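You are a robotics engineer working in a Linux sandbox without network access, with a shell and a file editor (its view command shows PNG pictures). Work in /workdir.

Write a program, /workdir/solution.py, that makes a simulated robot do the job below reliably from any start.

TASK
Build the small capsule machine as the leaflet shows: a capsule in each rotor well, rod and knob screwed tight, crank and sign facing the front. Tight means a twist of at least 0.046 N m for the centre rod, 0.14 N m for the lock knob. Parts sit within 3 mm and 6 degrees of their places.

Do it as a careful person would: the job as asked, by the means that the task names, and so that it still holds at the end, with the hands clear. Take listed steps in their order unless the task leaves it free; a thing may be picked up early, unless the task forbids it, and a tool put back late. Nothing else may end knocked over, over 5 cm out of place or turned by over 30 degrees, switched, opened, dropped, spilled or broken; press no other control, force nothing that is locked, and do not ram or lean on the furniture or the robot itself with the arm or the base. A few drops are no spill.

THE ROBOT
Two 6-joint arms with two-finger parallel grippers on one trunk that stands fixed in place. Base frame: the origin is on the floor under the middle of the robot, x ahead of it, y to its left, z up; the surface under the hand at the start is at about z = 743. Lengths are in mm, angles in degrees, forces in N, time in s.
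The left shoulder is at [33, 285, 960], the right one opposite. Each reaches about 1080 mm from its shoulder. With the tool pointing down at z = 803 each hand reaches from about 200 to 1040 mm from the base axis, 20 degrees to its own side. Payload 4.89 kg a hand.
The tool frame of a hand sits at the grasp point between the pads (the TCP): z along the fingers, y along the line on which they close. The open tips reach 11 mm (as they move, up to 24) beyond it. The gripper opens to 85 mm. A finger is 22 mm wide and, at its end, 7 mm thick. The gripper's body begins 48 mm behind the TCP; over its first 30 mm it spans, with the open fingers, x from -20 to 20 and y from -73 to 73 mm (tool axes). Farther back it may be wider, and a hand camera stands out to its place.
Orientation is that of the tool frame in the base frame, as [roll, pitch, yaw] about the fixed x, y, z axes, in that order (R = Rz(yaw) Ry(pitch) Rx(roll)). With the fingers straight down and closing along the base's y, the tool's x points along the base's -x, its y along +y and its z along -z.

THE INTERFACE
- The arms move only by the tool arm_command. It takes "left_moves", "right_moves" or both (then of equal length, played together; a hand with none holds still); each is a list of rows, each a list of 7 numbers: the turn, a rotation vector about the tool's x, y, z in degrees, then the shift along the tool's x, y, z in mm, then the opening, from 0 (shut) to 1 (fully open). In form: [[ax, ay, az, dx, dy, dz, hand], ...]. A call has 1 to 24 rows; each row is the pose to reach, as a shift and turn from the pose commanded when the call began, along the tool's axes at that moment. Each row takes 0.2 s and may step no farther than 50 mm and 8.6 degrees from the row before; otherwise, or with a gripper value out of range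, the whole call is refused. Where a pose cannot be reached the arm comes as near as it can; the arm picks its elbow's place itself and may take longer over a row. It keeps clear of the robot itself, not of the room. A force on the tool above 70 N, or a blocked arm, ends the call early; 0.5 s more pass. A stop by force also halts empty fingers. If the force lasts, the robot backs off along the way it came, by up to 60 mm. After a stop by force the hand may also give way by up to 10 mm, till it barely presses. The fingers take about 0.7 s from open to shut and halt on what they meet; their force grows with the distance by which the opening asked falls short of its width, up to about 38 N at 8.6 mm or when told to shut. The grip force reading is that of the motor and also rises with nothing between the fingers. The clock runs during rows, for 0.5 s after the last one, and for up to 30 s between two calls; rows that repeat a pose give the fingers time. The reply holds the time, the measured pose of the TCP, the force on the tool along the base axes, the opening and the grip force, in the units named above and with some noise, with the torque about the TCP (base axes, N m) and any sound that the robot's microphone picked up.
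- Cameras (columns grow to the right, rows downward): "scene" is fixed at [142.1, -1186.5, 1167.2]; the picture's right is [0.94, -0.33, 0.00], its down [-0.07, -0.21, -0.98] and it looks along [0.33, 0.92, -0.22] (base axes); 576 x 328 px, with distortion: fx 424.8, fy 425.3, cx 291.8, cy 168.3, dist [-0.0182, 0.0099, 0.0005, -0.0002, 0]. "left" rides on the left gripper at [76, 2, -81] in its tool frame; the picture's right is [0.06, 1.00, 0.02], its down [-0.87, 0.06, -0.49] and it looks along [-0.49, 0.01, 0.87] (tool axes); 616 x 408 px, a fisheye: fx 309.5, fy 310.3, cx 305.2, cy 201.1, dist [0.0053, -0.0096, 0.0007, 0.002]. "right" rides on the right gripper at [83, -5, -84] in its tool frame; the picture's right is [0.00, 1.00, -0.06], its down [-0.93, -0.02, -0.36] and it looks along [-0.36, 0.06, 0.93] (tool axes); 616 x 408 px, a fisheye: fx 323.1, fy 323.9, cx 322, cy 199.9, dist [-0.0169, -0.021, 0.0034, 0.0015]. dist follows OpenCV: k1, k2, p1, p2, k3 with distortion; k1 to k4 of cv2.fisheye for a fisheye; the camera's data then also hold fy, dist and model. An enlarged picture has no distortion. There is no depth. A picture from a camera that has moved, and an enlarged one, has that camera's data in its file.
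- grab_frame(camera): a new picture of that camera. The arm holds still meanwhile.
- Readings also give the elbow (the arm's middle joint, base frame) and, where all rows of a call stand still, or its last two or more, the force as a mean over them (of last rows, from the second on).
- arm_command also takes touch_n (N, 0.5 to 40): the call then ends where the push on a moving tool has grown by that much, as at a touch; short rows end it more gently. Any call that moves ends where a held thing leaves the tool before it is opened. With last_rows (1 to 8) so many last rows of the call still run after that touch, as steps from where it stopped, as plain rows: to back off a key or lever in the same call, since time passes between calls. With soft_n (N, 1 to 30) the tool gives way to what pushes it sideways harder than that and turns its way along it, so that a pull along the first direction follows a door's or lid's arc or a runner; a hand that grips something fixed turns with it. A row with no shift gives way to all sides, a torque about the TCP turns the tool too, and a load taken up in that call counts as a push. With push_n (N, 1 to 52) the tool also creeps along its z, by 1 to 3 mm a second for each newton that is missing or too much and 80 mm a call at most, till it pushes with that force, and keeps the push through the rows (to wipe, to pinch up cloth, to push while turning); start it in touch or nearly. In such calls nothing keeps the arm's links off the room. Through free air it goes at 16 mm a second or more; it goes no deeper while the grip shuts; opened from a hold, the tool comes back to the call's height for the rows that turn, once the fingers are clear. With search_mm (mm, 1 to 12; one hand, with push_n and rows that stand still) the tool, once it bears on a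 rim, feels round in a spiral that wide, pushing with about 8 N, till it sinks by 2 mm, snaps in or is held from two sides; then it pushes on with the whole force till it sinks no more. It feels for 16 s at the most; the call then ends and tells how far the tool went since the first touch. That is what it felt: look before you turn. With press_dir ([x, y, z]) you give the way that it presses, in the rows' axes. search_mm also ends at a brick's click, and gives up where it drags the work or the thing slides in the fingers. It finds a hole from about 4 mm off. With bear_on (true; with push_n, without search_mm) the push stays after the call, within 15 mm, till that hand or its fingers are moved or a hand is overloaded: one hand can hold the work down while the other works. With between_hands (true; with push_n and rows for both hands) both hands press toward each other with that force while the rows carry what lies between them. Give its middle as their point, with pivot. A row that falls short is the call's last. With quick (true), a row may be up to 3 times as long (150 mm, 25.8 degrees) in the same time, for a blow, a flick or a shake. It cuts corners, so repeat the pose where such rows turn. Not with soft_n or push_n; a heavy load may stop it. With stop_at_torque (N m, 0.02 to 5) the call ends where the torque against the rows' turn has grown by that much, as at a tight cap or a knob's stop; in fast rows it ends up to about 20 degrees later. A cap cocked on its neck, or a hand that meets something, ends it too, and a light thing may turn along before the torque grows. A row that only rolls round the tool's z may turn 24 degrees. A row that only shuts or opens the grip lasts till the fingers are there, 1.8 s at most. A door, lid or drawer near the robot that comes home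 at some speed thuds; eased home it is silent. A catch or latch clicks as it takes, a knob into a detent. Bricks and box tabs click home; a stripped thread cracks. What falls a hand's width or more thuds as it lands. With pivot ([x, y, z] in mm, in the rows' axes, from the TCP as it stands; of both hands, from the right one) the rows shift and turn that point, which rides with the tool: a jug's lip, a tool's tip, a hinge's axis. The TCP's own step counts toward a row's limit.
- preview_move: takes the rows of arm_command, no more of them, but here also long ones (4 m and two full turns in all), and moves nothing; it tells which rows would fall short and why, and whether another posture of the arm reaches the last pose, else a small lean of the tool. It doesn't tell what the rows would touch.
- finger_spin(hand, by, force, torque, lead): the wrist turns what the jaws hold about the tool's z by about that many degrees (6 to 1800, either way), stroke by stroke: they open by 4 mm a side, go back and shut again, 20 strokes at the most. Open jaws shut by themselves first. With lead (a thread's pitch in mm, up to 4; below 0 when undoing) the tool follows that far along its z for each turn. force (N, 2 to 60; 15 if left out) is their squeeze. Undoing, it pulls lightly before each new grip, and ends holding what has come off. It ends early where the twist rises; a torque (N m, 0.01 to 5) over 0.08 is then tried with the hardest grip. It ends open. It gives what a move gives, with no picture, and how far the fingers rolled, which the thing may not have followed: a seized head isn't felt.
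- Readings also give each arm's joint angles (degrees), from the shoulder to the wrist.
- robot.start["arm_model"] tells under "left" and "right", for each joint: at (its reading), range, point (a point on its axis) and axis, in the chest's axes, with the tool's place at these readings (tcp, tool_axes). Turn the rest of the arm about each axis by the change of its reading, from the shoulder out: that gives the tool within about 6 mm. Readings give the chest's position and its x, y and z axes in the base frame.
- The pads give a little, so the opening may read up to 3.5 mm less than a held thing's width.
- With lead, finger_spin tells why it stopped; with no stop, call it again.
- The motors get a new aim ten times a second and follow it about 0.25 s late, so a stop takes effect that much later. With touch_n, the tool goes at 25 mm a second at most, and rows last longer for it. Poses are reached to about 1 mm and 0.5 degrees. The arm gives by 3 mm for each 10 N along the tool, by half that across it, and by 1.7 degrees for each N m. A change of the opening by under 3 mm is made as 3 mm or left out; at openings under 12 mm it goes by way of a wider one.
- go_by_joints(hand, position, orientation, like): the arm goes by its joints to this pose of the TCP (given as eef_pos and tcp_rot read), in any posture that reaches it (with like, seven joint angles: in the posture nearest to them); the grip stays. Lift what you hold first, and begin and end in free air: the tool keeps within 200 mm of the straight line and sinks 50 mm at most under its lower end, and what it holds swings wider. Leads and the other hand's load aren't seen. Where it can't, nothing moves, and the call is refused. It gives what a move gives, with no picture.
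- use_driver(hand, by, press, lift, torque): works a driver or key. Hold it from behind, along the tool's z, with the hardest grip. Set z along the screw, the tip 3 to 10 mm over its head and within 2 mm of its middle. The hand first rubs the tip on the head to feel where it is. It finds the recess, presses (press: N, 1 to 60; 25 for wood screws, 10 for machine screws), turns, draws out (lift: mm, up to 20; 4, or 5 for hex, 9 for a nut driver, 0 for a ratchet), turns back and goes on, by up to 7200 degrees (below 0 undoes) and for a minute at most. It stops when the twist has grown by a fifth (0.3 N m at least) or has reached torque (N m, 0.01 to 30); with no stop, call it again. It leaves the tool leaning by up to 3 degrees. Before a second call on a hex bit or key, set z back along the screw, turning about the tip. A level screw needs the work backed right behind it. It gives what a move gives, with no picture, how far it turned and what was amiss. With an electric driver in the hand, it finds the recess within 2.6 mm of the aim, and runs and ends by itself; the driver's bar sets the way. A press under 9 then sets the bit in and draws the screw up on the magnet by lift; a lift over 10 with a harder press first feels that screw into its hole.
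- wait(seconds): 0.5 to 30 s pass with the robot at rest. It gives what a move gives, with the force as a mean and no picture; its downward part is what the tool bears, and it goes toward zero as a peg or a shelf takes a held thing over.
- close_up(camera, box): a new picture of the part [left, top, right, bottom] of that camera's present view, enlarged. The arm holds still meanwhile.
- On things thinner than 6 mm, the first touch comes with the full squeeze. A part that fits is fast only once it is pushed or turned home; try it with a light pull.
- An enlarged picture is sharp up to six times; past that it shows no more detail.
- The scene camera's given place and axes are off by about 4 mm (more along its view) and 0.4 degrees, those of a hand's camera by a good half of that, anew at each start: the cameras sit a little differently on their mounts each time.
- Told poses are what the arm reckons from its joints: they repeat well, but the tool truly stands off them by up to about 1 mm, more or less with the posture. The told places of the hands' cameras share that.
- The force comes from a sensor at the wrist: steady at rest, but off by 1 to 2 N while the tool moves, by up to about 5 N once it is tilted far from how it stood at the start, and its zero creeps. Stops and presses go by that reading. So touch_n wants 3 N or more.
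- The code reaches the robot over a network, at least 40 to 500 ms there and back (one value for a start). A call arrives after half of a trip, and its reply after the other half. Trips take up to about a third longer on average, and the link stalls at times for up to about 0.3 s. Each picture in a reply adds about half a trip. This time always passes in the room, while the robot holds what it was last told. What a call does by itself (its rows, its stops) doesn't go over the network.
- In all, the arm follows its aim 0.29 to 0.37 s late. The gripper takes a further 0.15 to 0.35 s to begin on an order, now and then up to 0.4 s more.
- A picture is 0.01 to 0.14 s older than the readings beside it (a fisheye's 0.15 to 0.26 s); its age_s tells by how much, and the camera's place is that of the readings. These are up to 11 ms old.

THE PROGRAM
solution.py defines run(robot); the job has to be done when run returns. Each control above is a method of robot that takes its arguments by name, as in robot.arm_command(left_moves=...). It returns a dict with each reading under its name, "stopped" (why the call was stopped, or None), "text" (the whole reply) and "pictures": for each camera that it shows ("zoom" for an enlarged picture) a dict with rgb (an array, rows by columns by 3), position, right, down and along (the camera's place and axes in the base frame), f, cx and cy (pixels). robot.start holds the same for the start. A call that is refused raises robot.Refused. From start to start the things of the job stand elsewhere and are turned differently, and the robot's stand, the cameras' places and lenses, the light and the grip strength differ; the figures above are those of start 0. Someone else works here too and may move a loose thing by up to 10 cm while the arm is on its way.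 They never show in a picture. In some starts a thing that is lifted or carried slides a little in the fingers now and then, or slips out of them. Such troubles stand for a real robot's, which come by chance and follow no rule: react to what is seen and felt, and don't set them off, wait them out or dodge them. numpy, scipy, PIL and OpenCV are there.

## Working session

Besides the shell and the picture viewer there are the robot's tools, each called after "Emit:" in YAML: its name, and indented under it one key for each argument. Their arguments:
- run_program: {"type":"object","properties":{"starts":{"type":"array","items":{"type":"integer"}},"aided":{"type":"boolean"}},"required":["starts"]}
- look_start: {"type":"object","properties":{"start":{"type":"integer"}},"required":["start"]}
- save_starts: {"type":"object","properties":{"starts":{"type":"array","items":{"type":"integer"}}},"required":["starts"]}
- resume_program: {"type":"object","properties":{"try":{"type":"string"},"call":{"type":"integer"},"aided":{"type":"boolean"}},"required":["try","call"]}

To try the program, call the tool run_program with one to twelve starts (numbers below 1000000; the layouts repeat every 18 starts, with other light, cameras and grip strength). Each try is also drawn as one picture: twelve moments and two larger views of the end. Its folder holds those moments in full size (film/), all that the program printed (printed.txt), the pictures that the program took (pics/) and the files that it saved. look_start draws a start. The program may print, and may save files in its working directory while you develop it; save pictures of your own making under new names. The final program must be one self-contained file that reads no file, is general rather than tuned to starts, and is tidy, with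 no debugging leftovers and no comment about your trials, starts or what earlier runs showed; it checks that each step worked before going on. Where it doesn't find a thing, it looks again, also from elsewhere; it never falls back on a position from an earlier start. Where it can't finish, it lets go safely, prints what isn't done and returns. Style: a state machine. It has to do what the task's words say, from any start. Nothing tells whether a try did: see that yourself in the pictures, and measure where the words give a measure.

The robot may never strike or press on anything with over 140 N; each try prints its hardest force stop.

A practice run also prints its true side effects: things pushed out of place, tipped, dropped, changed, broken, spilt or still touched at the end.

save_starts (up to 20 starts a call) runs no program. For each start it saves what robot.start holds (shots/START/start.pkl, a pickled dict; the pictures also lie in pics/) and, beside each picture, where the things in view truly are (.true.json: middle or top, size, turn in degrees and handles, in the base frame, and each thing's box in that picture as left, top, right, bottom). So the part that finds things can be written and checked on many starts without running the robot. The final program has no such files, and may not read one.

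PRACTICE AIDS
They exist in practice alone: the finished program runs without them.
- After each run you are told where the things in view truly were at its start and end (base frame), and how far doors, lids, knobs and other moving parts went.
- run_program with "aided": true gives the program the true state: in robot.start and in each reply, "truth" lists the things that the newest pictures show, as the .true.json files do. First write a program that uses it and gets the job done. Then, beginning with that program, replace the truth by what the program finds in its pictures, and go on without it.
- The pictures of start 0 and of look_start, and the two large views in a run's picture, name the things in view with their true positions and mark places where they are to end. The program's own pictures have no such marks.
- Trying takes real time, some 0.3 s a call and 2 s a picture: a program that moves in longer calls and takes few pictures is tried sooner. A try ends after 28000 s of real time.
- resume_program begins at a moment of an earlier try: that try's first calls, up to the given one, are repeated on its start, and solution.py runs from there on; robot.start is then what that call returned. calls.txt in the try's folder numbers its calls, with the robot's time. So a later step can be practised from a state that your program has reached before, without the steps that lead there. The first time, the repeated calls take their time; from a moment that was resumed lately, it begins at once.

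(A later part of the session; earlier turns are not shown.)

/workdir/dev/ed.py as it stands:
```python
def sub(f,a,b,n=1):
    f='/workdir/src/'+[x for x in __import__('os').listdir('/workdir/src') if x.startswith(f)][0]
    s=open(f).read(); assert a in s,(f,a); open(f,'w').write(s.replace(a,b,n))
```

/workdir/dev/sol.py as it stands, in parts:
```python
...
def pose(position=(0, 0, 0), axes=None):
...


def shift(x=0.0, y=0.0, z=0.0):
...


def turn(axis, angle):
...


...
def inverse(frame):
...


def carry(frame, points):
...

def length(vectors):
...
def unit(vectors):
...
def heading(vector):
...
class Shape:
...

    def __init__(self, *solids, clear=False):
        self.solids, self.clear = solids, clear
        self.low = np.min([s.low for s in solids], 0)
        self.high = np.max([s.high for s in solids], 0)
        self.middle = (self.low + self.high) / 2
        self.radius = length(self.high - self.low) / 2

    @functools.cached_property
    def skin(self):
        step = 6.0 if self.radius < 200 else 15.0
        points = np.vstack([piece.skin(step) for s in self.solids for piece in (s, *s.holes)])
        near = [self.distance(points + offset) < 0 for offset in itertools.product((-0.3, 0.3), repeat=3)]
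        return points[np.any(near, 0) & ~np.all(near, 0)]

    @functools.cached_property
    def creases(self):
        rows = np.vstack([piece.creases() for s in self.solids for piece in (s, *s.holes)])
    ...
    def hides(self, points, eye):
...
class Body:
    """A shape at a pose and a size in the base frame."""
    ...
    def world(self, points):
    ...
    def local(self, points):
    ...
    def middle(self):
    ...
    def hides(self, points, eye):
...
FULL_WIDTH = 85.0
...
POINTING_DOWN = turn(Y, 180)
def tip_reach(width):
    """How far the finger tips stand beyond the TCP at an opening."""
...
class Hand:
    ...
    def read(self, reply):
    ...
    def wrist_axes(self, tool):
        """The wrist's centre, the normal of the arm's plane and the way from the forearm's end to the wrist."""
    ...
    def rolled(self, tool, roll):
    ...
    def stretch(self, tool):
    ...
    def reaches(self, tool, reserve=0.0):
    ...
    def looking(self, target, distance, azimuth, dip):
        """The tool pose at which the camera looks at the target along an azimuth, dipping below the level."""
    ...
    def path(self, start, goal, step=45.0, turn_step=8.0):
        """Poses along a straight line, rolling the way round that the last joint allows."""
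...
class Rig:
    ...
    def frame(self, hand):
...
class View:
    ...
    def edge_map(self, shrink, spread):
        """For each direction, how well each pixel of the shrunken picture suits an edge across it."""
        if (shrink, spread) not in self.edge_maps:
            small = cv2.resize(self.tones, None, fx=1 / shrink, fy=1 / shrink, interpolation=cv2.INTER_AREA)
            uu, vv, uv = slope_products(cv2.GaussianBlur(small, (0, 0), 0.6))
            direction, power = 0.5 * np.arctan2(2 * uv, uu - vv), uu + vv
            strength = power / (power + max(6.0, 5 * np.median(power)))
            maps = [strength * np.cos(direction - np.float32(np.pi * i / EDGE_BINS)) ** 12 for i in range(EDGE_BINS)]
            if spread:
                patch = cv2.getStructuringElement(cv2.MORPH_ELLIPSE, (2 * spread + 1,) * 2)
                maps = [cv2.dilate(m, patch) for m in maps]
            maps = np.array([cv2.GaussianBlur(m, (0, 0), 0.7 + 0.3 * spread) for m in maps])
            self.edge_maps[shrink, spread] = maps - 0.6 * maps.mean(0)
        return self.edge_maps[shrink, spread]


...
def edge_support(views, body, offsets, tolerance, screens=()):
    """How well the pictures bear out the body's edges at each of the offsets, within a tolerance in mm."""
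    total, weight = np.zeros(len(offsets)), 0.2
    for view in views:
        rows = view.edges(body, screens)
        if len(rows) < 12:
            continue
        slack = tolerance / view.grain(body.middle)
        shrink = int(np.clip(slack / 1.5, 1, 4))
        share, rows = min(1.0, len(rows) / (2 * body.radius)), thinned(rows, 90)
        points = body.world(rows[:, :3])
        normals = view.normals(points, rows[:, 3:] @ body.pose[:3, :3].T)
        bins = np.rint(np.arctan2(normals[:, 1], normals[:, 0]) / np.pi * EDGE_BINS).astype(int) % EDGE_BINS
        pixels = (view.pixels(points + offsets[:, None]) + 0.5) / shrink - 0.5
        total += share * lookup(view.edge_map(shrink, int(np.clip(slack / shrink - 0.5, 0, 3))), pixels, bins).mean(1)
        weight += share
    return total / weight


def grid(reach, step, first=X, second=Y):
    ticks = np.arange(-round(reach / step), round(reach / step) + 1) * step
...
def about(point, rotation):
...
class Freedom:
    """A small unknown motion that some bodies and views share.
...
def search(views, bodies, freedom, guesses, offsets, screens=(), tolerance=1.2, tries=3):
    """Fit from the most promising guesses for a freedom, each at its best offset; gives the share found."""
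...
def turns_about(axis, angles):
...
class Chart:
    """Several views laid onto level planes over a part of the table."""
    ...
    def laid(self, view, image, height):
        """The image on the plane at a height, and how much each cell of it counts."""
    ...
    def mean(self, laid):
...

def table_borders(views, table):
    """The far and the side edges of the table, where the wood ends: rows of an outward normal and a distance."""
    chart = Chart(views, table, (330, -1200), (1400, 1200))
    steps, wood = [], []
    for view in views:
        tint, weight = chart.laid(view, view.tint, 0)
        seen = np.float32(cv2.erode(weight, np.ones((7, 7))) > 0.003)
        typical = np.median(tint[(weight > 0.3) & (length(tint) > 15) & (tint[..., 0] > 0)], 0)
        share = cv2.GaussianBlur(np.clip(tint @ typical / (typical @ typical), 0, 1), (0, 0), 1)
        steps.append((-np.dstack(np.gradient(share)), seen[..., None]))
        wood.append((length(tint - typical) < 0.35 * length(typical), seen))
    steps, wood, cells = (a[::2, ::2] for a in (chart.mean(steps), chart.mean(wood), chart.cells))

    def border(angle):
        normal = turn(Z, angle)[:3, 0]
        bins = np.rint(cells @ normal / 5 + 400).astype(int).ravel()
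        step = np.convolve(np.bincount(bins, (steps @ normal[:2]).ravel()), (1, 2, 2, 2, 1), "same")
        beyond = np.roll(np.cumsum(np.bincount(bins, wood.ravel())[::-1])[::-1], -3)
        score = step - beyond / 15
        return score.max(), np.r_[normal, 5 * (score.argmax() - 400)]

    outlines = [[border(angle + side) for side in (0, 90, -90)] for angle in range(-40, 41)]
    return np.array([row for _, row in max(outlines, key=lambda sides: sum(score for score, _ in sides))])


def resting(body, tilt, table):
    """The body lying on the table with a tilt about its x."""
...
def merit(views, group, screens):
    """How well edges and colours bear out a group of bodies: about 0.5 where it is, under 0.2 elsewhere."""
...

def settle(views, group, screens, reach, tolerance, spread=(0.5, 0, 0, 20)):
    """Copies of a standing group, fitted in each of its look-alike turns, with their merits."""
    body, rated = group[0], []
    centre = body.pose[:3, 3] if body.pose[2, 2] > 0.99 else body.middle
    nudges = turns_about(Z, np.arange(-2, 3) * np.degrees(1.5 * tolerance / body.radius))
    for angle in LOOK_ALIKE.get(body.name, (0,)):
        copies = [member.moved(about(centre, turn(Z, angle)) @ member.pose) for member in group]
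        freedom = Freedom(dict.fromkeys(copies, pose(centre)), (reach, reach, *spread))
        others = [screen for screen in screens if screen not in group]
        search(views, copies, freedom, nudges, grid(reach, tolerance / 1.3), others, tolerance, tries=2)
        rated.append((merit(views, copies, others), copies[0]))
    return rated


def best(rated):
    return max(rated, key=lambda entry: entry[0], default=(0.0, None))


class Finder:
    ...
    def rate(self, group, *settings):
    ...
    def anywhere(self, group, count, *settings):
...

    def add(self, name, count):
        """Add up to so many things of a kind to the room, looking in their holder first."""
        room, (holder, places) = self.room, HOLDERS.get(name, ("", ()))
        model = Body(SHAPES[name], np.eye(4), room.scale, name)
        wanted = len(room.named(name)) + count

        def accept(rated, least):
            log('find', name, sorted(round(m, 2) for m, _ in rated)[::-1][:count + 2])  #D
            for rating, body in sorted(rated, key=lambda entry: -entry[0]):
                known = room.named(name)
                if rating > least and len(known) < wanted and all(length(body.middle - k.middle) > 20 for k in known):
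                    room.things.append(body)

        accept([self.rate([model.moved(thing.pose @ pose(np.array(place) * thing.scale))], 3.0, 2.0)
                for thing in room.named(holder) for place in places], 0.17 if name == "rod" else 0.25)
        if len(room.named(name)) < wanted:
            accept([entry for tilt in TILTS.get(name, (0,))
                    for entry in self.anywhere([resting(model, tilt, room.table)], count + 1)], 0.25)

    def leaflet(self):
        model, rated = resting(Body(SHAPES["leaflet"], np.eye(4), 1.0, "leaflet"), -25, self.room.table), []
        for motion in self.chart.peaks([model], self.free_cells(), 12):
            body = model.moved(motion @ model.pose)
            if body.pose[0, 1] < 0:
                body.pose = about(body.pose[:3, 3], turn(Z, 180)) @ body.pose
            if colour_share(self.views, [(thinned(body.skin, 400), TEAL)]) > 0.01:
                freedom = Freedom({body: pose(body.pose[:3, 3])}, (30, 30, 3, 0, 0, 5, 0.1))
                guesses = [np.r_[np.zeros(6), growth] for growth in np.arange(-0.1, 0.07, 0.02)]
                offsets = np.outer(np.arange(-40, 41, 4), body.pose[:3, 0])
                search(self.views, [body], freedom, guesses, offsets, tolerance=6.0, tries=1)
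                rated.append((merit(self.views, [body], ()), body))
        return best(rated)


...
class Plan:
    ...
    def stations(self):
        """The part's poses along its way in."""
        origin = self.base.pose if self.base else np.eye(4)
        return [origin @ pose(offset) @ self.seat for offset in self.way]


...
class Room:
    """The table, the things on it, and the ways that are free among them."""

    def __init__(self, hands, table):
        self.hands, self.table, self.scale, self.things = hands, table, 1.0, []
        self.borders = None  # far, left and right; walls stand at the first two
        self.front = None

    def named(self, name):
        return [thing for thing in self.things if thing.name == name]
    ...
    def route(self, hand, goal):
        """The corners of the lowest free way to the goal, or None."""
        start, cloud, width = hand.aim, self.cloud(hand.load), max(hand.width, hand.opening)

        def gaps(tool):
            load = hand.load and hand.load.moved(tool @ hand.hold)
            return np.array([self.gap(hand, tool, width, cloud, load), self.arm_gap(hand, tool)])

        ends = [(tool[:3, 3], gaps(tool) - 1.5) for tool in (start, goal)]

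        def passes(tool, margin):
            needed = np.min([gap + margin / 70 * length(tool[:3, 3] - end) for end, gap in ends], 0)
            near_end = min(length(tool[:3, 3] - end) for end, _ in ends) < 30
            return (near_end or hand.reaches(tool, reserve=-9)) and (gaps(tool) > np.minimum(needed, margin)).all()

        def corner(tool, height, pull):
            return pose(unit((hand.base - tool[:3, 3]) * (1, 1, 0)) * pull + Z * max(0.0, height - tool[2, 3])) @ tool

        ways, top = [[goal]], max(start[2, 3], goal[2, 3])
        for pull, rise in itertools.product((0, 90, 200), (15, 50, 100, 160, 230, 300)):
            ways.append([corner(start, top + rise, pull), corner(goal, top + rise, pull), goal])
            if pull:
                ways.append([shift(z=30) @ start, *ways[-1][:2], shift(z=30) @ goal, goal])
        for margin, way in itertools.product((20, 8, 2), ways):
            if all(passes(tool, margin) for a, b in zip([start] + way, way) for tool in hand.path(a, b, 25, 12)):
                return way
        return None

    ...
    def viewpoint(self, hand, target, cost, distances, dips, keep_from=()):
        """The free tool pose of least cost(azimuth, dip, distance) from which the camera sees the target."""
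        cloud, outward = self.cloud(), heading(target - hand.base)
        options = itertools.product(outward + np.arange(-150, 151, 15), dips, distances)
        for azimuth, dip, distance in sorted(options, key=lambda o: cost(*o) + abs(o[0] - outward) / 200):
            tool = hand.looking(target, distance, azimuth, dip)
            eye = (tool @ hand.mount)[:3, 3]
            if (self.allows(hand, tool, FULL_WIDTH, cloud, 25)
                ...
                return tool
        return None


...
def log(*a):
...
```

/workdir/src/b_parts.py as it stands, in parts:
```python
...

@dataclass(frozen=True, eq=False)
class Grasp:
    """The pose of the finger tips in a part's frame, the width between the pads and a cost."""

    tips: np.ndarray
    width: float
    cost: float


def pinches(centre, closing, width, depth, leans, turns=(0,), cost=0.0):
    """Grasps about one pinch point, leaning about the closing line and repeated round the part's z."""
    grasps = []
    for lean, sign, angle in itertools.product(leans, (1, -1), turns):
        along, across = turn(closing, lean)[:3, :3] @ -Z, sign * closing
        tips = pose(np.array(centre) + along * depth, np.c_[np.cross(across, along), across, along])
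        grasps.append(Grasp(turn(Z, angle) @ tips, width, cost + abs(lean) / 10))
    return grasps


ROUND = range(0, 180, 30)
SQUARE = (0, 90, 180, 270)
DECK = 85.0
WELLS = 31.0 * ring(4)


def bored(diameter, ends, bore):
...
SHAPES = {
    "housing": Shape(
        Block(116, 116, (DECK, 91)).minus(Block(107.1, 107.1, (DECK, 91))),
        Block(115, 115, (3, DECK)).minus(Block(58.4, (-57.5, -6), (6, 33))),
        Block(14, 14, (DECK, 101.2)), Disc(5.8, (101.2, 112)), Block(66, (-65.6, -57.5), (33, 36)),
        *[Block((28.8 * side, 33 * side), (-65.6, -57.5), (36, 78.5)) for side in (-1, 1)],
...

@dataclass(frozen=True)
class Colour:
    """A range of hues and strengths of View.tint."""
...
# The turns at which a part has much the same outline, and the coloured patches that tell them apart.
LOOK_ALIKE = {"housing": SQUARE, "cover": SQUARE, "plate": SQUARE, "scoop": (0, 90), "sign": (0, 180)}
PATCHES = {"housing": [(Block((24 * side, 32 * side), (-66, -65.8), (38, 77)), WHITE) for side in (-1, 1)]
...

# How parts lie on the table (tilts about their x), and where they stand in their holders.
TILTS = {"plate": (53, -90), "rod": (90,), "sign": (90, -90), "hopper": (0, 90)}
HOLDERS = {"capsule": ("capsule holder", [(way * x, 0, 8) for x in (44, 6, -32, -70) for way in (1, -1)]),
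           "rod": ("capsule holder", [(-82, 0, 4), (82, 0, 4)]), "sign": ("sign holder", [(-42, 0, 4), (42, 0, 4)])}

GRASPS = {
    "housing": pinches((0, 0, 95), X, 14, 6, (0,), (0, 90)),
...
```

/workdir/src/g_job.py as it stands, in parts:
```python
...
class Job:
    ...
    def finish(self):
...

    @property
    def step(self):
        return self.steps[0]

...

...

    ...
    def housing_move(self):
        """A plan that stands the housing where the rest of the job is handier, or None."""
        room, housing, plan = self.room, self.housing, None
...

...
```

View /workdir/runs/014_start85/film.png

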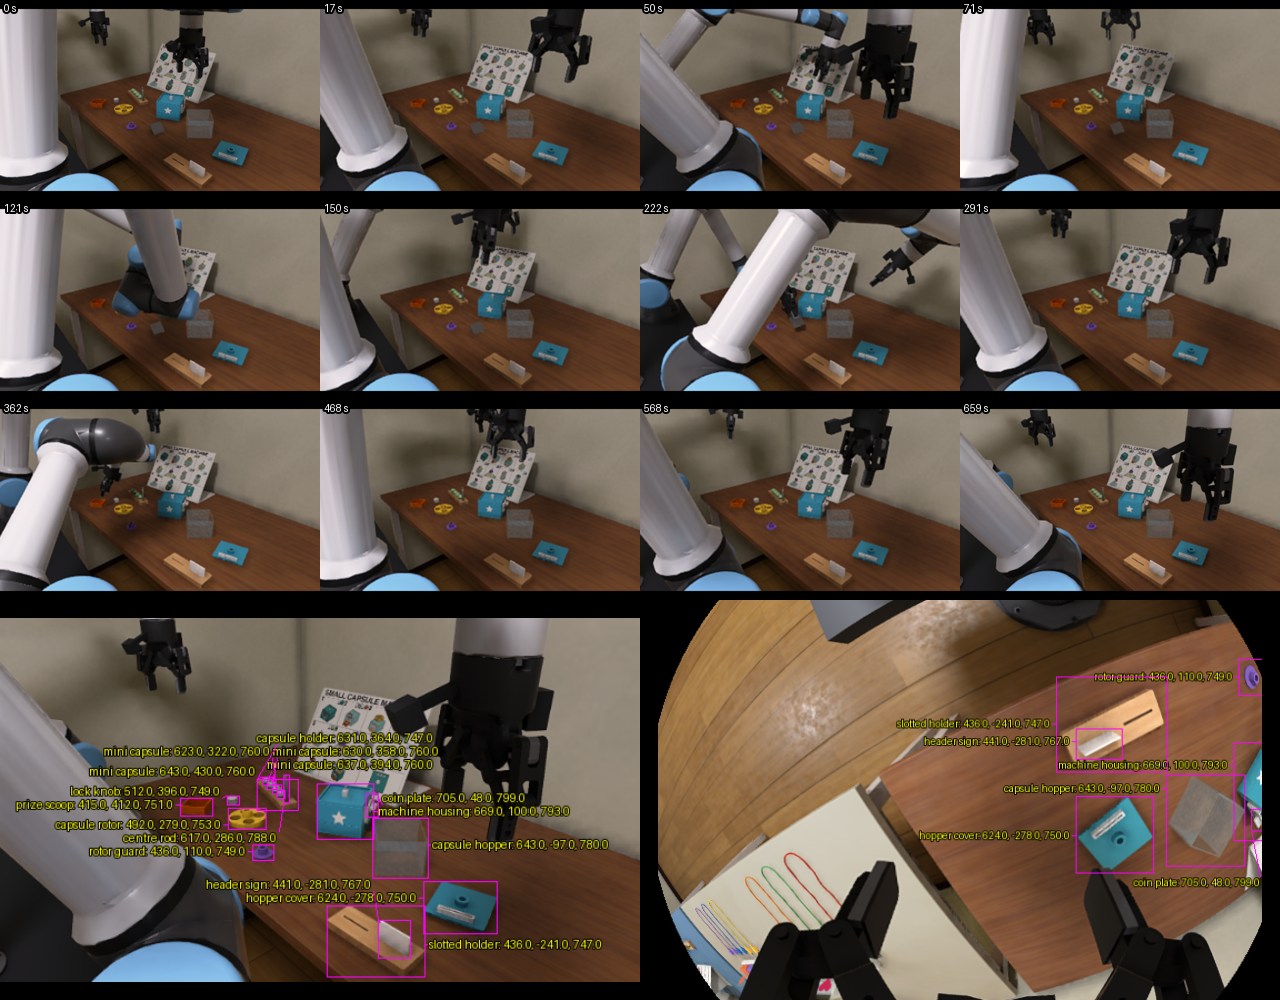

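```bash
cd /workdir; cp -r src /tmp/src_bak1; cd dev; python3 - <<'EOF'
from ed import sub
import re
def between(f,a,b,new):
    import os
    p='/workdir/src/'+[x for x in os.listdir('/workdir/src') if x.startswith(f)][0]; s=open(p).read(); i=s.index(a); j=s.index(b,i) if b else len(s); open(p,'w').write(s[:i]+new+s[j:])
open('ed.py','a').write('''
def between(f,a,b,new):
    import os
    p='/workdir/src/'+[x for x in os.listdir('/workdir/src') if x.startswith(f)][0]; s=open(p).read(); i=s.index(a); j=s.index(b,i) if b else len(s); open(p,'w').write(s[:i]+new+s[j:])
''')
# ---- parts
between('b_','@dataclass(frozen=True, eq=False)\nclass Grasp','ROUND =','''@dataclass(frozen=True, eq=False)
class Grasp:
    """The pose of the finger tips in a part's frame, the width between the pads and a cost."""

    tips: np.ndarray
    width: float
    cost: float

    def hold(self, scale):
        """The part's pose in the tool frame."""
        tips = pose(self.tips[:3, 3] * scale, self.tips[:3, :3])
        return shift(z=tip_reach(self.width * scale)) @ inverse(tips)


def pinches(centre, closing, width, depth, leans=(0,), turns=(0,), tilt=0, cost=0.0):
    """Grasps from above on a part that is tilted about its x, leaning about the closing line, repeated round its z."""
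    grasps = []
    for lean, sign, angle in itertools.product(leans, (1, -1), turns):
        along, across = -(turn(closing, lean) @ turn(X, -tilt))[:3, 2], sign * closing
        tips = pose(np.array(centre) + along * depth, np.c_[np.cross(across, along), across, along])
        grasps.append(Grasp(turn(Z, angle) @ tips, width, cost + abs(lean) / 10))
    return grasps


''')
between('b_','# How parts lie on the table','HOLDERS =','''# How parts lie on the table (tilts about their x), which may lie upside down, and their places in their holders.
TILTS = {"plate": (53, 90, 134, -90), "rod": (90, 0), "sign": (90, -90), "hopper": (0, 90), "knob": (0, 90),
         "guard": (0, 129)}
TWO_SIDED = ("scoop", "rotor", "guard", "cover", "knob")
''')
between('b_','GRASPS = {','@dataclass(frozen=True)\nclass Step','''ASLANT = (-20, 20)
GRASPS = {
    "housing": pinches((0, 0, 95), X, 14, 6, turns=(0, 90)),
    "plate": [*pinches((0, -4, 43), Y, 8, 6), *pinches((0, -2, 44), X, 56, 7, (0, -15, -30, -53, -75), cost=2),
              *pinches((0, -2, 13), X, 56, 6, (0, -22, -44), tilt=90, cost=6),
              *pinches((0, -17, 30), X, 32, 7, tilt=-90, cost=6)],
    "scoop": [*pinches((0, -25, 16), X, 56, 6, (20, 30), (0, 180)), *pinches((0, 0, 16), X, 56, 8, cost=4),
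              *pinches((0, 0, 16), Y, 68, 8, (0, *ASLANT), cost=4),
              *pinches((0, 16, 6), X, 56, 5, (0, *ASLANT), (0, 180), tilt=180)],
    "rotor": [*pinches((0, 0, 23), X, 26, 8, turns=ROUND), *pinches((0, 0, 24), X, 26, 6, ASLANT, ROUND),
              *pinches((45, 0, 5), X, 8.5, 4, turns=SQUARE, tilt=180)],
    "rod": [*pinches((0, 0, 64), X, 12, 12, turns=ROUND), *pinches((0, 0, 18), X, 12, 5.5, tilt=90),
            *pinches((0, 0, 18), X, 12, 2, ASLANT, tilt=90)],
    "capsule": [*pinches((0, 0, 14), X, 28, 4.5, turns=range(0, 180, 15)),
                *pinches((0, 0, 14), X, 28, 4.5, (*ASLANT, -40, 40), ROUND)],
    "guard": [*pinches((0, 0, 15), X, 22, 6, turns=ROUND), *pinches((0, 0, 15), X, 22, 5, ASLANT, ROUND),
              *pinches((0, 0, 2), X, 47.7, 5, turns=ROUND, tilt=180),
              *pinches((0, 0, 2), X, 47.7, 5, (0, *ASLANT), tilt=129)],
    "hopper": pinches((0, 51.55, 73), Y, 3, 13, (0, *ASLANT, -40, 40), SQUARE),
    "cover": [*pinches((0, 0, 17), X, 26, 5, turns=ROUND), *pinches((0, 0, 19), X, 26, 3.5, ASLANT, ROUND),
              *pinches((0, 48, 3), Y, 3, 1.9, turns=SQUARE, tilt=180)],
    "knob": [*pinches((0, 0, 11), X, 29, 7, turns=ROUND), *pinches((0, 0, 12), X, 29, 6, ASLANT, ROUND),
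             *pinches((0, 0, 4), X, 29, 4, turns=ROUND, tilt=180),
             *pinches((0, 0, 2), X, 29, 6, (0, *ASLANT), tilt=90)],
    "sign": [*pinches((0, 0, 42), Y, 3, 9, (0, *ASLANT)),
             *[grasp for tilt in (90, -90) for grasp in pinches((0, 0, 14), X, 60, 1.9, tilt=tilt)
               + pinches((0, 0, 25), Z, 50, 1.9, tilt=tilt, cost=2)]],
}


''')
# ---- vision memory
sub('d_','''            self.edge_maps[shrink, spread] = maps - 0.6 * maps.mean(0)''','''            self.edge_maps[shrink, spread] = np.rint(100 * (maps - 0.6 * maps.mean(0))).astype(np.int8)''')
sub('d_','''how well each pixel of the shrunken picture suits an edge across it.''','''how well each pixel of the shrunken picture suits an edge across it, in percent.''')
sub('d_','''    return total / weight


def grid''','''    return total / weight / 100


def grid''')
sub('d_','''    @functools.cached_property
    def tones''','''    @property
    def tones''')
sub('d_','''.astype(np.int8)
''','''.astype(np.int8)
''')
between('e_','def table_borders','    def border(angle)','''def table_borders(views, table):
    """The far and the side edges of the table, where the wood ends: rows of an outward normal and a distance."""
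    chart = Chart(views, table, (330, -1200), (1400, 1200))
    steps, wood = [], []
    for view in views:
        tint, weight = chart.laid(view, view.tint, 0)
        seen = cv2.erode(weight, np.ones((7, 7)))[::2, ::2] > 0.003
        typical = np.median(tint[(weight > 0.3) & (length(tint) > 15) & (tint[..., 0] > 0)], 0)
        share = cv2.GaussianBlur(np.clip(tint @ typical / (typical @ typical), 0, 1), (0, 0), 1)
        steps.append((-np.dstack(np.gradient(share))[::2, ::2], seen[..., None]))
        wood.append((length(tint[::2, ::2] - typical) < 0.35 * length(typical), seen))
    steps, wood, cells = chart.mean(steps), chart.mean(wood), chart.cells[::2, ::2]

''')
between('e_','def settle(','def best(','''def settle(views, group, screens, reach, tolerance, spread=(0.5, 0, 0, 20), look_alikes=True):
    """Copies of a resting group, fitted in each of its look-alike poses, with their merits."""
    body, rated = group[0], []
    centre = body.pose[:3, 3] if body.pose[2, 2] > 0.99 else body.middle
    nudges = turns_about(Z, np.arange(-2, 3) * np.degrees(1.5 * tolerance / body.radius))
    flips = (0, 180) if body.name in TWO_SIDED else (0,)
    motions = [about(centre, turn(Z, angle)) @ about(body.middle, turn(body.pose[:3, 0], flip))
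               for angle in LOOK_ALIKE.get(body.name, (0,)) for flip in flips]
    for motion in motions if look_alikes else motions[:1]:
        copies = [member.moved(motion @ member.pose) for member in group]
        freedom = Freedom(dict.fromkeys(copies, pose(centre)), (reach, reach, *spread))
        others = [screen for screen in screens if screen not in group]
        search(views, copies, freedom, nudges, grid(reach, tolerance / 1.3), others, tolerance, tries=2)
        rated.append((merit(views, copies, others), copies[0]))
    return rated


''')
sub('b_','"scoop": (0, 90), "sign": (0, 180)}','"scoop": (0, 90), "sign": SQUARE,\n              "rod": (0, 180)}')
between('e_','    def add(self, name, count):','    def leaflet(self)','''    def add(self, name, count, seats=()):
        """Add up to so many things of a kind to the room: from their holder, or else the table or their seats."""
        room, (holder, places) = self.room, HOLDERS.get(name, ("", ()))
        model = Body(SHAPES[name], np.eye(4), room.scale, name)
        wanted = len(room.named(name)) + count

        def accept(rated, least):
            if rated: log('find', name, sorted((round(m, 2), round(np.degrees(np.arccos(np.clip(b.pose[2, 2], -1, 1))))) for m, b in rated)[::-1][:count + 2])  #D
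            for rating, body in sorted(rated, key=lambda entry: -entry[0]):
                known = room.named(name)
                if rating > least and len(known) < wanted and all(length(body.middle - k.middle) > 20 for k in known):
                    room.things.append(body)

        accept([self.rate([model.moved(thing.pose @ pose(np.array(place) * thing.scale))], 3.0, 2.0)
                for thing in room.named(holder) for place in places], 0.17 if name == "rod" else 0.25)
        if len(room.named(name)) < wanted:
            accept([self.rate([model.moved(seat)], 3.0, 2.0) for seat in seats]
                   + [entry for tilt in TILTS.get(name, (0,))
                      for entry in self.anywhere([resting(model, tilt, room.table)], count + 1)], 0.25)

''')
EOF
cat > /workdir/src/f_room.py <<'EOF'


# ---------------------------------------------------------------- free space

def ball_gap(a, b):
    return (length(a[:, None, :3] - b[:, :3]) - a[:, None, 3] - b[:, 3]).min()


def hand_balls(hand, tool):
    centres = [(0, 0, -10), (0, 0, -65), (0, 0, -140), hand.told_mount[:3, 3] + (6, 0, -16)]
    return np.c_[carry(tool, centres), (62, 75, 45, 32)]


ARM_MARGIN = 25.0


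class Room:
    """The table, the things on it, and the ways that are free among them."""

    def __init__(self, hands, table):
        self.hands, self.table, self.scale, self.things = hands, table, 1.0, []
        self.machine = {}  # the things that are built so far, with their poses in the housing's frame
        self.borders = None  # far, left and right; walls stand at the first two
        self.front = None

    def named(self, name):
        return [thing for thing in self.things if thing.name == name]

    def loose(self, name):
        return [thing for thing in self.named(name) if thing not in self.machine]

    def built(self, name):
        return [body for body in self.machine if body.name == name]

    def but(self, changes):
        """A copy of the room with some things replaced by others, or gone where the other is None."""
        room = copy.copy(self)
        room.things = [changes.get(thing, thing) for thing in self.things if changes.get(thing, thing)]
        room.machine = {changes.get(body, body): seat for body, seat in self.machine.items()}
        return room

    def cloud(self, *left_out):
        return np.vstack([np.zeros((0, 3))] + [thing.skin for thing in self.things if thing not in left_out])

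    def gap(self, hand, tool, width, cloud, load=None):
        """The least distance from the hand, its arm and its load to the points, the walls and the table."""
        body, links = hand.body(tool, width), hand.links(tool)
        corners = body.world([corner for s in body.shape.solids for corner in itertools.product(*zip(s.low, s.high))])
        balls, walls = np.vstack(links[1:]), self.borders[:2]
        gaps = [body.distance(cloud, 30), 2 + 2 * (corners[:, 2].min() - self.table),
                (walls[:, 3] - balls[:, :3] @ walls[:, :3].T - balls[:, 3:]).min() - 15,
                (walls[:, 3] - corners @ walls[:, :3].T).min() - 15,
                (balls[:, 2] - balls[:, 3]).min() - self.table - 10,
                2 * ball_gap(hand_balls(hand, tool)[1:], np.vstack(links[:2]))]
        high = cloud[cloud[:, 2] > (balls[:, 2] - balls[:, 3]).min() - 40]
        if len(high):
            gaps.append(ball_gap(balls, np.c_[high[::3], np.full(len(high[::3]), 10)]))
        if load is not None:
            gaps += [load.distance(cloud, 30), load.skin[:, 2].min() - self.table]
        return min(gaps)

    def arm_gap(self, hand, tool, other_tool=None):
        other = hand.other
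        other_tool = other.pose if other_tool is None else other_tool
        return ball_gap(np.vstack([*hand.links(tool), hand_balls(hand, tool)]),
                        np.vstack([*other.links(other_tool), hand_balls(other, other_tool)]))

    def allows(self, hand, tool, width, cloud, margin):
        return hand.reaches(tool, reserve=8) and self.gap(hand, tool, width, cloud) > margin

    def route(self, hand, goal):
        """The corners of the lowest free way to the goal, or None."""
        start, cloud, width = hand.aim, self.cloud(hand.load), max(hand.width, hand.opening)

        def gaps(tool):
            load = hand.load and hand.load.moved(tool @ hand.hold)
            return np.array([self.gap(hand, tool, width, cloud, load), self.arm_gap(hand, tool)])

        ends = [(tool[:3, 3], gaps(tool) - 1.5) for tool in (start, goal)]

        def passes(tool, margin):
            needed = np.min([gap + margin / 70 * length(tool[:3, 3] - end) for end, gap in ends]
                            + [(margin, ARM_MARGIN)], 0)
            near_end = min(length(tool[:3, 3] - end) for end, _ in ends) < 30
            return (near_end or hand.reaches(tool, reserve=-9)) and (gaps(tool) > needed).all()

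        def corner(tool, height, pull):
            return pose(unit((hand.base - tool[:3, 3]) * (1, 1, 0)) * pull + Z * max(0.0, height - tool[2, 3])) @ tool

        ways, top = [[goal]], max(start[2, 3], goal[2, 3])
        for pull, rise in itertools.product((0, 90, 200), (15, 50, 100, 160, 230, 300)):
            ways.append([corner(start, top + rise, pull), corner(goal, top + rise, pull), goal])
            if pull:
                ways.append([shift(z=30) @ start, *ways[-1][:2], shift(z=30) @ goal, goal])
        for margin, way in itertools.product((20, 8, 2), ways):
            if all(passes(tool, margin) for a, b in zip([start] + way, way) for tool in hand.path(a, b, 25, 12)):
                return way
        return None

    def places(self, body, count):
        """Poses in which the body could rest clear of the other things: roomy spots near the middle come first."""
        spots = grid(450, 20) + (600, 0, self.table)
        foot = np.r_[body.middle[:2], body.skin[:, 2].min() if body.pose[2, 2] < 0.99 else body.pose[2, 3]]
        reach = length((body.skin - foot)[:, :2]).max()
        space = KDTree(self.cloud(body)[:, :2]).query(spots[:, :2])[0] - reach
        inside = np.c_[self.borders[:, 3] - spots @ self.borders[:, :3].T - 100,
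                       spots @ self.borders[0, :3] - self.front].min(1) - reach
        cost = length(spots[:, :2] - (540, 0)) - 3 * np.minimum(space, 70)
        cost[(space < 6) | (inside < 0)] = np.inf
        poses = []
        for _ in range(count):
            if np.isfinite(cost.min()):
                spot = spots[cost.argmin()]
                cost[length(spots - spot) < 70] = np.inf
                poses += [pose(spot) @ turn(Z, angle) @ pose(-foot) @ body.pose
                          for angle in sorted(range(-150, 181, 30), key=abs)]
        return poses

    def first_allowed(self, hand, tools):
        cloud = self.cloud(hand.load)
        return next((tool for tool in tools if self.allows(hand, tool, FULL_WIDTH, cloud, 25)), None)

    def parking(self, hand):
        tools = [hand.rolled(pose((hand.base[0] + 320, aside * hand.base[1], self.table + 330)) @ POINTING_DOWN, 0)
                 for aside in np.arange(1.0, 0.1, -0.1)]
        tool = self.first_allowed(hand, tools)
        return tools[-1] if tool is None else tool

    def viewpoint(self, hand, target, cost, distances, dips, keep_from=()):
        """The free tool pose of least cost(azimuth, dip, distance) from which the camera sees the target."""
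        cloud, outward = self.cloud(), heading(target - hand.base)
        options = itertools.product(outward + np.arange(-150, 151, 15), dips, distances)
        for azimuth, dip, distance in sorted(options, key=lambda o: cost(*o) + abs(o[0] - outward) / 200):
            tool = hand.looking(target, distance, azimuth, dip)
            eye = (tool @ hand.mount)[:3, 3]
            if (self.allows(hand, tool, FULL_WIDTH, cloud, 25)
                    and not any(leaflet.hides(target[None], eye)[0] for leaflet in self.named("leaflet"))
                    and all(self.arm_gap(hand, tool, other) > ARM_MARGIN + 20 for other in keep_from)):
                return tool
        return None


# ---------------------------------------------------------------- planning

BACK_OFF = 55.0
STAND_OFF = 140.0
LIFT = 35.0
SET_DOWN = np.array([LIFT * Z, 10 * Z, 0 * Z])
MARGINS = (8.0, 3.0, 0.7)


@dataclass
class Plan:
    """How one hand takes a part and where it brings it: to its seat on a base, to the other hand or to the table."""

    part: Body
    hand: Hand
    grasp: Grasp
    opening: float = 0.0
    base: Body = None
    seat: np.ndarray = None
    way: np.ndarray = None
    onward: "Plan" = None  # the plan of the hand that takes the part over

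    def tool(self, at):
        """The tool's pose with the part at a pose."""
        return at @ inverse(self.grasp.hold(self.part.scale))

    @property
    def width(self):
        return self.grasp.width * self.part.scale

    def stations(self):
        """The part's poses along its way in."""
        origin = self.base.pose if self.base else np.eye(4)
        return [origin @ pose(offset) @ self.seat for offset in self.way]


def first(options):
    return next((option for option in options if option is not None), None)


def free_seats(room, step):
    """The part that the step builds on, and the places on it that are still empty."""
    base = room.built(step.base)[0]
    taken = [base.local(body.pose[:3, 3]) for body in room.built(step.part)]
    return base, [np.array(seat) * room.scale for seat in step.seats if all(length(seat - t) > 10 for t in taken)]


def fitting_grasps(step):
    """The grasps with which a part can be fitted: screws are held along their axis."""
    return [grasp for grasp in GRASPS[step.part] if grasp.tips[2, 2] < (-0.999 if step.torque else -0.7)]


def takings(room, part, margin, goal, hands=None, grasps=None):
    """The ways in which the fingers get round the part, the handiest for bringing it to a goal first."""
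    cloud, skin = room.cloud(part), part.skin
    plans = [Plan(part, hand, grasp) for hand in hands or room.hands for grasp in grasps or GRASPS[part.name]]

    def cost(plan):
        take, put, hand = plan.tool(part.pose), plan.tool(goal), plan.hand
        return plan.grasp.cost + 4 * hand.stretch(take) + 2 * hand.stretch(put) ** 4 + abs(hand.roll(take)) / 150

    for plan in sorted((plan for plan in plans if plan.tool(part.pose)[2, 2] < 0.4), key=cost):
        tool = plan.tool(part.pose)
        poses = [tool @ shift(z=-back) for back in (0, BACK_OFF / 2, BACK_OFF)] + [shift(z=LIFT) @ tool]
        opening = first(width for width in np.minimum(FULL_WIDTH, (plan.width + 18, plan.width + 10))
                        if all(room.allows(plan.hand, p, width, cloud, margin) for p in poses)
                        and plan.hand.body(tool, width).distance(skin) > 0.7)
        if opening:
            yield replace(plan, opening=opening)


def putting(room, plan, seats, margin, spare=0.0):
    """The plan with the first seat that the hand gets to, cut short by up to the spare length where it would touch."""
    hand, part, back = plan.hand, plan.part, unit(plan.way[-2] - plan.way[-1])
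    cloud, others = room.cloud(part), room.cloud(part, *(room.machine if plan.base else ()))
    for seat, short in itertools.product(seats, np.arange(0, spare + 0.1, 2)):
        cut = replace(plan, seat=seat, way=np.vstack([plan.way[:-1], plan.way[-1] + short * back]))
        tools = [plan.tool(station) for station in cut.stations()[::-1]]
        tools.append(tools[0] @ shift(z=-LIFT))
        if (all(hand.reaches(tool, reserve=8) for tool in tools)
                and all(room.gap(hand, tool, plan.width + extra, cloud) > 0.7 for tool in tools for extra in (9, 0))
                and all(hand.body(tool, plan.width + 9).distance(others) > margin for tool in tools)
                and all(part.moved(station).distance(others) > margin for station in cut.stations())):
            return cut
    return None


def fitting(room, part, step, hands=None, grasps=None, margins=MARGINS):
    """The handiest plan that brings the part straight to a seat, or None."""
    base, places = free_seats(room, step)
    seats = [pose(place) @ turn(Z, angle) for place in places for angle in step.turns]
    for margin in margins:
        for plan in takings(room, part, margin, base.pose @ seats[0], hands, grasps or fitting_grasps(step)):
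            plan, roll = replace(plan, base=base, way=np.array(step.way) * part.scale), plan.hand.roll
            wanted = 0.7 * roll(plan.tool(part.pose))
            handiest = sorted(seats, key=lambda seat: abs(roll(plan.tool(base.pose @ seat)) - wanted))
            if plan := putting(room, plan, handiest, margin, step.spare):
                return plan
    return None


def shiftings(room, body, count, margins=MARGINS):
    """Plans that put the body down at other places on the table, one for each place."""
    if body.name == "housing":
        room = room.but({rider: None for rider in room.machine if rider is not body})
    plans = next(filter(None, (list(takings(room, body, margin, body.pose)) for margin in margins)), [])
    plans = [plan for hand in room.hands for plan in [plan for plan in plans if plan.hand is hand][:6]]
    for place in room.places(body, count) if plans else ():
        if plan := first(putting(room, replace(plan, way=SET_DOWN), [place], 5.0) for plan in plans):
            yield plan


def meetings(room, plan):
    """Poses in which the hand could hold its part out with the top toward the other hand, the easiest first."""
    giver, options, cloud = plan.hand, [], room.cloud(plan.part)
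    across = unit((giver.other.base - giver.base) * (1, 1, 0))
    for ahead, azimuth, dip, roll in itertools.product((480, 580), range(-45, 46, 15), (-20, 0, 22, 45, 67),
                                                       range(0, 360, 30)):
        tool = (shift(ahead, 0, room.table + 300) @ turn(Z, heading(across) + azimuth) @ turn(Y, dip - 90)
                @ POINTING_DOWN @ turn(Z, roll))
        at = tool @ plan.grasp.hold(plan.part.scale)
        other = giver.other.rolled(at @ POINTING_DOWN @ shift(z=-50), 0)
        pairs = (giver, tool), (giver.other, other)
        if other[2, 2] < 0.36 and other[:3, 2] @ across < 0.1 and all(h.reaches(t, reserve=15) for h, t in pairs):
            options.append((sum((t[2, 2] + 1) ** 2 + 2 * (t[:3, 2] @ h.wrist_axes(t)[1]) ** 4 for h, t in pairs), at))
    for _, at in sorted(options, key=lambda option: option[0])[:40]:
        if all(room.allows(giver, plan.tool(at) @ shift(z=-back), plan.width, cloud, 20) for back in (0, STAND_OFF)):
            yield at


def handing_over(room, part, step):
    """A plan in which one hand takes the part as it lies and the other takes it over and fits it, or None."""
    for plan in (plan for margin in MARGINS for hand in room.hands
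                 for plan in itertools.islice(takings(room, part, margin, part.pose, [hand]), 3)):
        taker = plan.hand.other
        giver = np.vstack([plan.hand.body(plan.tool(part.pose), plan.width + extra).skin for extra in (0, 9)])
        gaps = {offer.grasp: min(taker.body(offer.tool(part.pose), offer.width + extra).distance(giver, 10)
                                 for extra in (0, 18))
                for offer in (Plan(part, taker, grasp) for grasp in fitting_grasps(step))}
        grasps = [grasp for grasp, gap in gaps.items() if gap > max(1.5, 0.7 * max(gaps.values()))]
        for at in meetings(room, plan) if grasps and can_fit(room, part, step, 0.7, [taker]) else ():
            there = part.moved(at)
            onward = fitting(room.but({part: there}), there, step, [taker], grasps, MARGINS[-1:])
            if onward:
                waiting = onward.tool(at) @ shift(z=-STAND_OFF)
                if (room.allows(taker, waiting, onward.opening, room.cloud(part), 20)
                        and room.arm_gap(taker, waiting, plan.tool(at)) > 0):
                    return replace(plan, seat=at, way=np.zeros((1, 3)), onward=replace(onward, part=part))
    return None


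def can_fit(room, part, step, margin, hands=None):
    """Whether a hand could bring the part in, however it had taken it."""
    base, places = free_seats(room, step)
    plans = (Plan(part, hand, grasp, base=base, way=np.array(step.way) * part.scale)
             for hand in hands or room.hands for grasp in fitting_grasps(step))
    return any(putting(room, plan, [pose(places[0])], margin, step.spare) for plan in plans)


def awkwardness(room, steps, most):
    """How much moving about the steps would need before their parts can go in, counted up to the most."""
    count = 0
    for step in steps:
        part = first(room.loose(step.part))
        if count < most and part and room.built(step.base) and not room.built(step.part):
            if step.part not in ("capsule", "guard"):
                if not can_fit(room, part, step, 12.0):
                    count += 9
                elif not fitting(room, part, step, margins=(3.0,)):
                    count += {"knob": 0, "plate": 2, "rod": 3, "sign": 3}.get(step.part, 1)
            base, places = free_seats(room, step)
            seated = part.moved(base.pose @ pose(places[0]))
            room = room.but({part: seated})
            room.machine[seated] = None
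    return count


def housing_move(room, steps):
    """A plan that stands the housing where the rest of the job is handier, or None."""
    handiest, least = None, awkwardness(room, steps, 30)
    log('awkward', least)  #D
    for plan in shiftings(room, room.built("housing")[0], 5) if least > 1 else ():
        moved = {body: body.moved(plan.seat @ seat) for body, seat in room.machine.items()}
        count = awkwardness(room.but(moved), steps, least)
        if count < least:
            handiest, least = plan, count
            log('  better', count, plan.seat[:2, 3], heading(plan.seat[:3, 0]))  #D
        if least <= 1:
            break
    return handiest


def relay(room, part, step, onward):
    """A plan that puts the part down where the onward planner can deal with it, or None."""
    for plan in shiftings(room, part, 6 if onward is fitting else 2):
        there = part.moved(plan.seat)
        if onward(room.but({part: there}), there, step):
            return plan
    return None


def clearing(room, part, step):
    """A plan that moves another part out of the way of this one, or None."""
    def free(trial):
        return can_fit(trial, part, step, 5.0) and first(takings(trial, part, MARGINS[-1], part.pose))

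    def distance(thing):
        return min(length(thing.middle - body.middle) - thing.radius for body in (part, *room.machine))

    others = [thing for thing in room.things if thing.name in GRASPS and thing not in (part, *room.machine)]
    for thing in sorted(others, key=distance) if not free(room) else ():
        for plan in shiftings(room, thing, 8) if free(room.but({thing: None})) else ():
            if free(room.but({thing: thing.moved(plan.seat)})):
                return plan
    return None


def plans_for(room, steps, may_move_housing):
    """What could be done next toward the first of the steps, the simplest first; None where it cannot."""
    step = steps[0]
    parts = room.loose(step.part)
    if may_move_housing and len(room.machine) == 1:
        yield housing_move(room, steps)
    yield from (fitting(room, part, step) for part in parts)
    yield from (clearing(room, part, step) for part in parts)
    yield from (relay(room, part, step, fitting) for part in parts if part.name not in ("rod", "sign"))
    yield from (handing_over(room, part, step) for part in parts)
    yield from (relay(room, part, step, handing_over) for part in parts)
    if not room.built("rotor"):
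        yield housing_move(room, steps)
EOF
```

```text
(no output)
```

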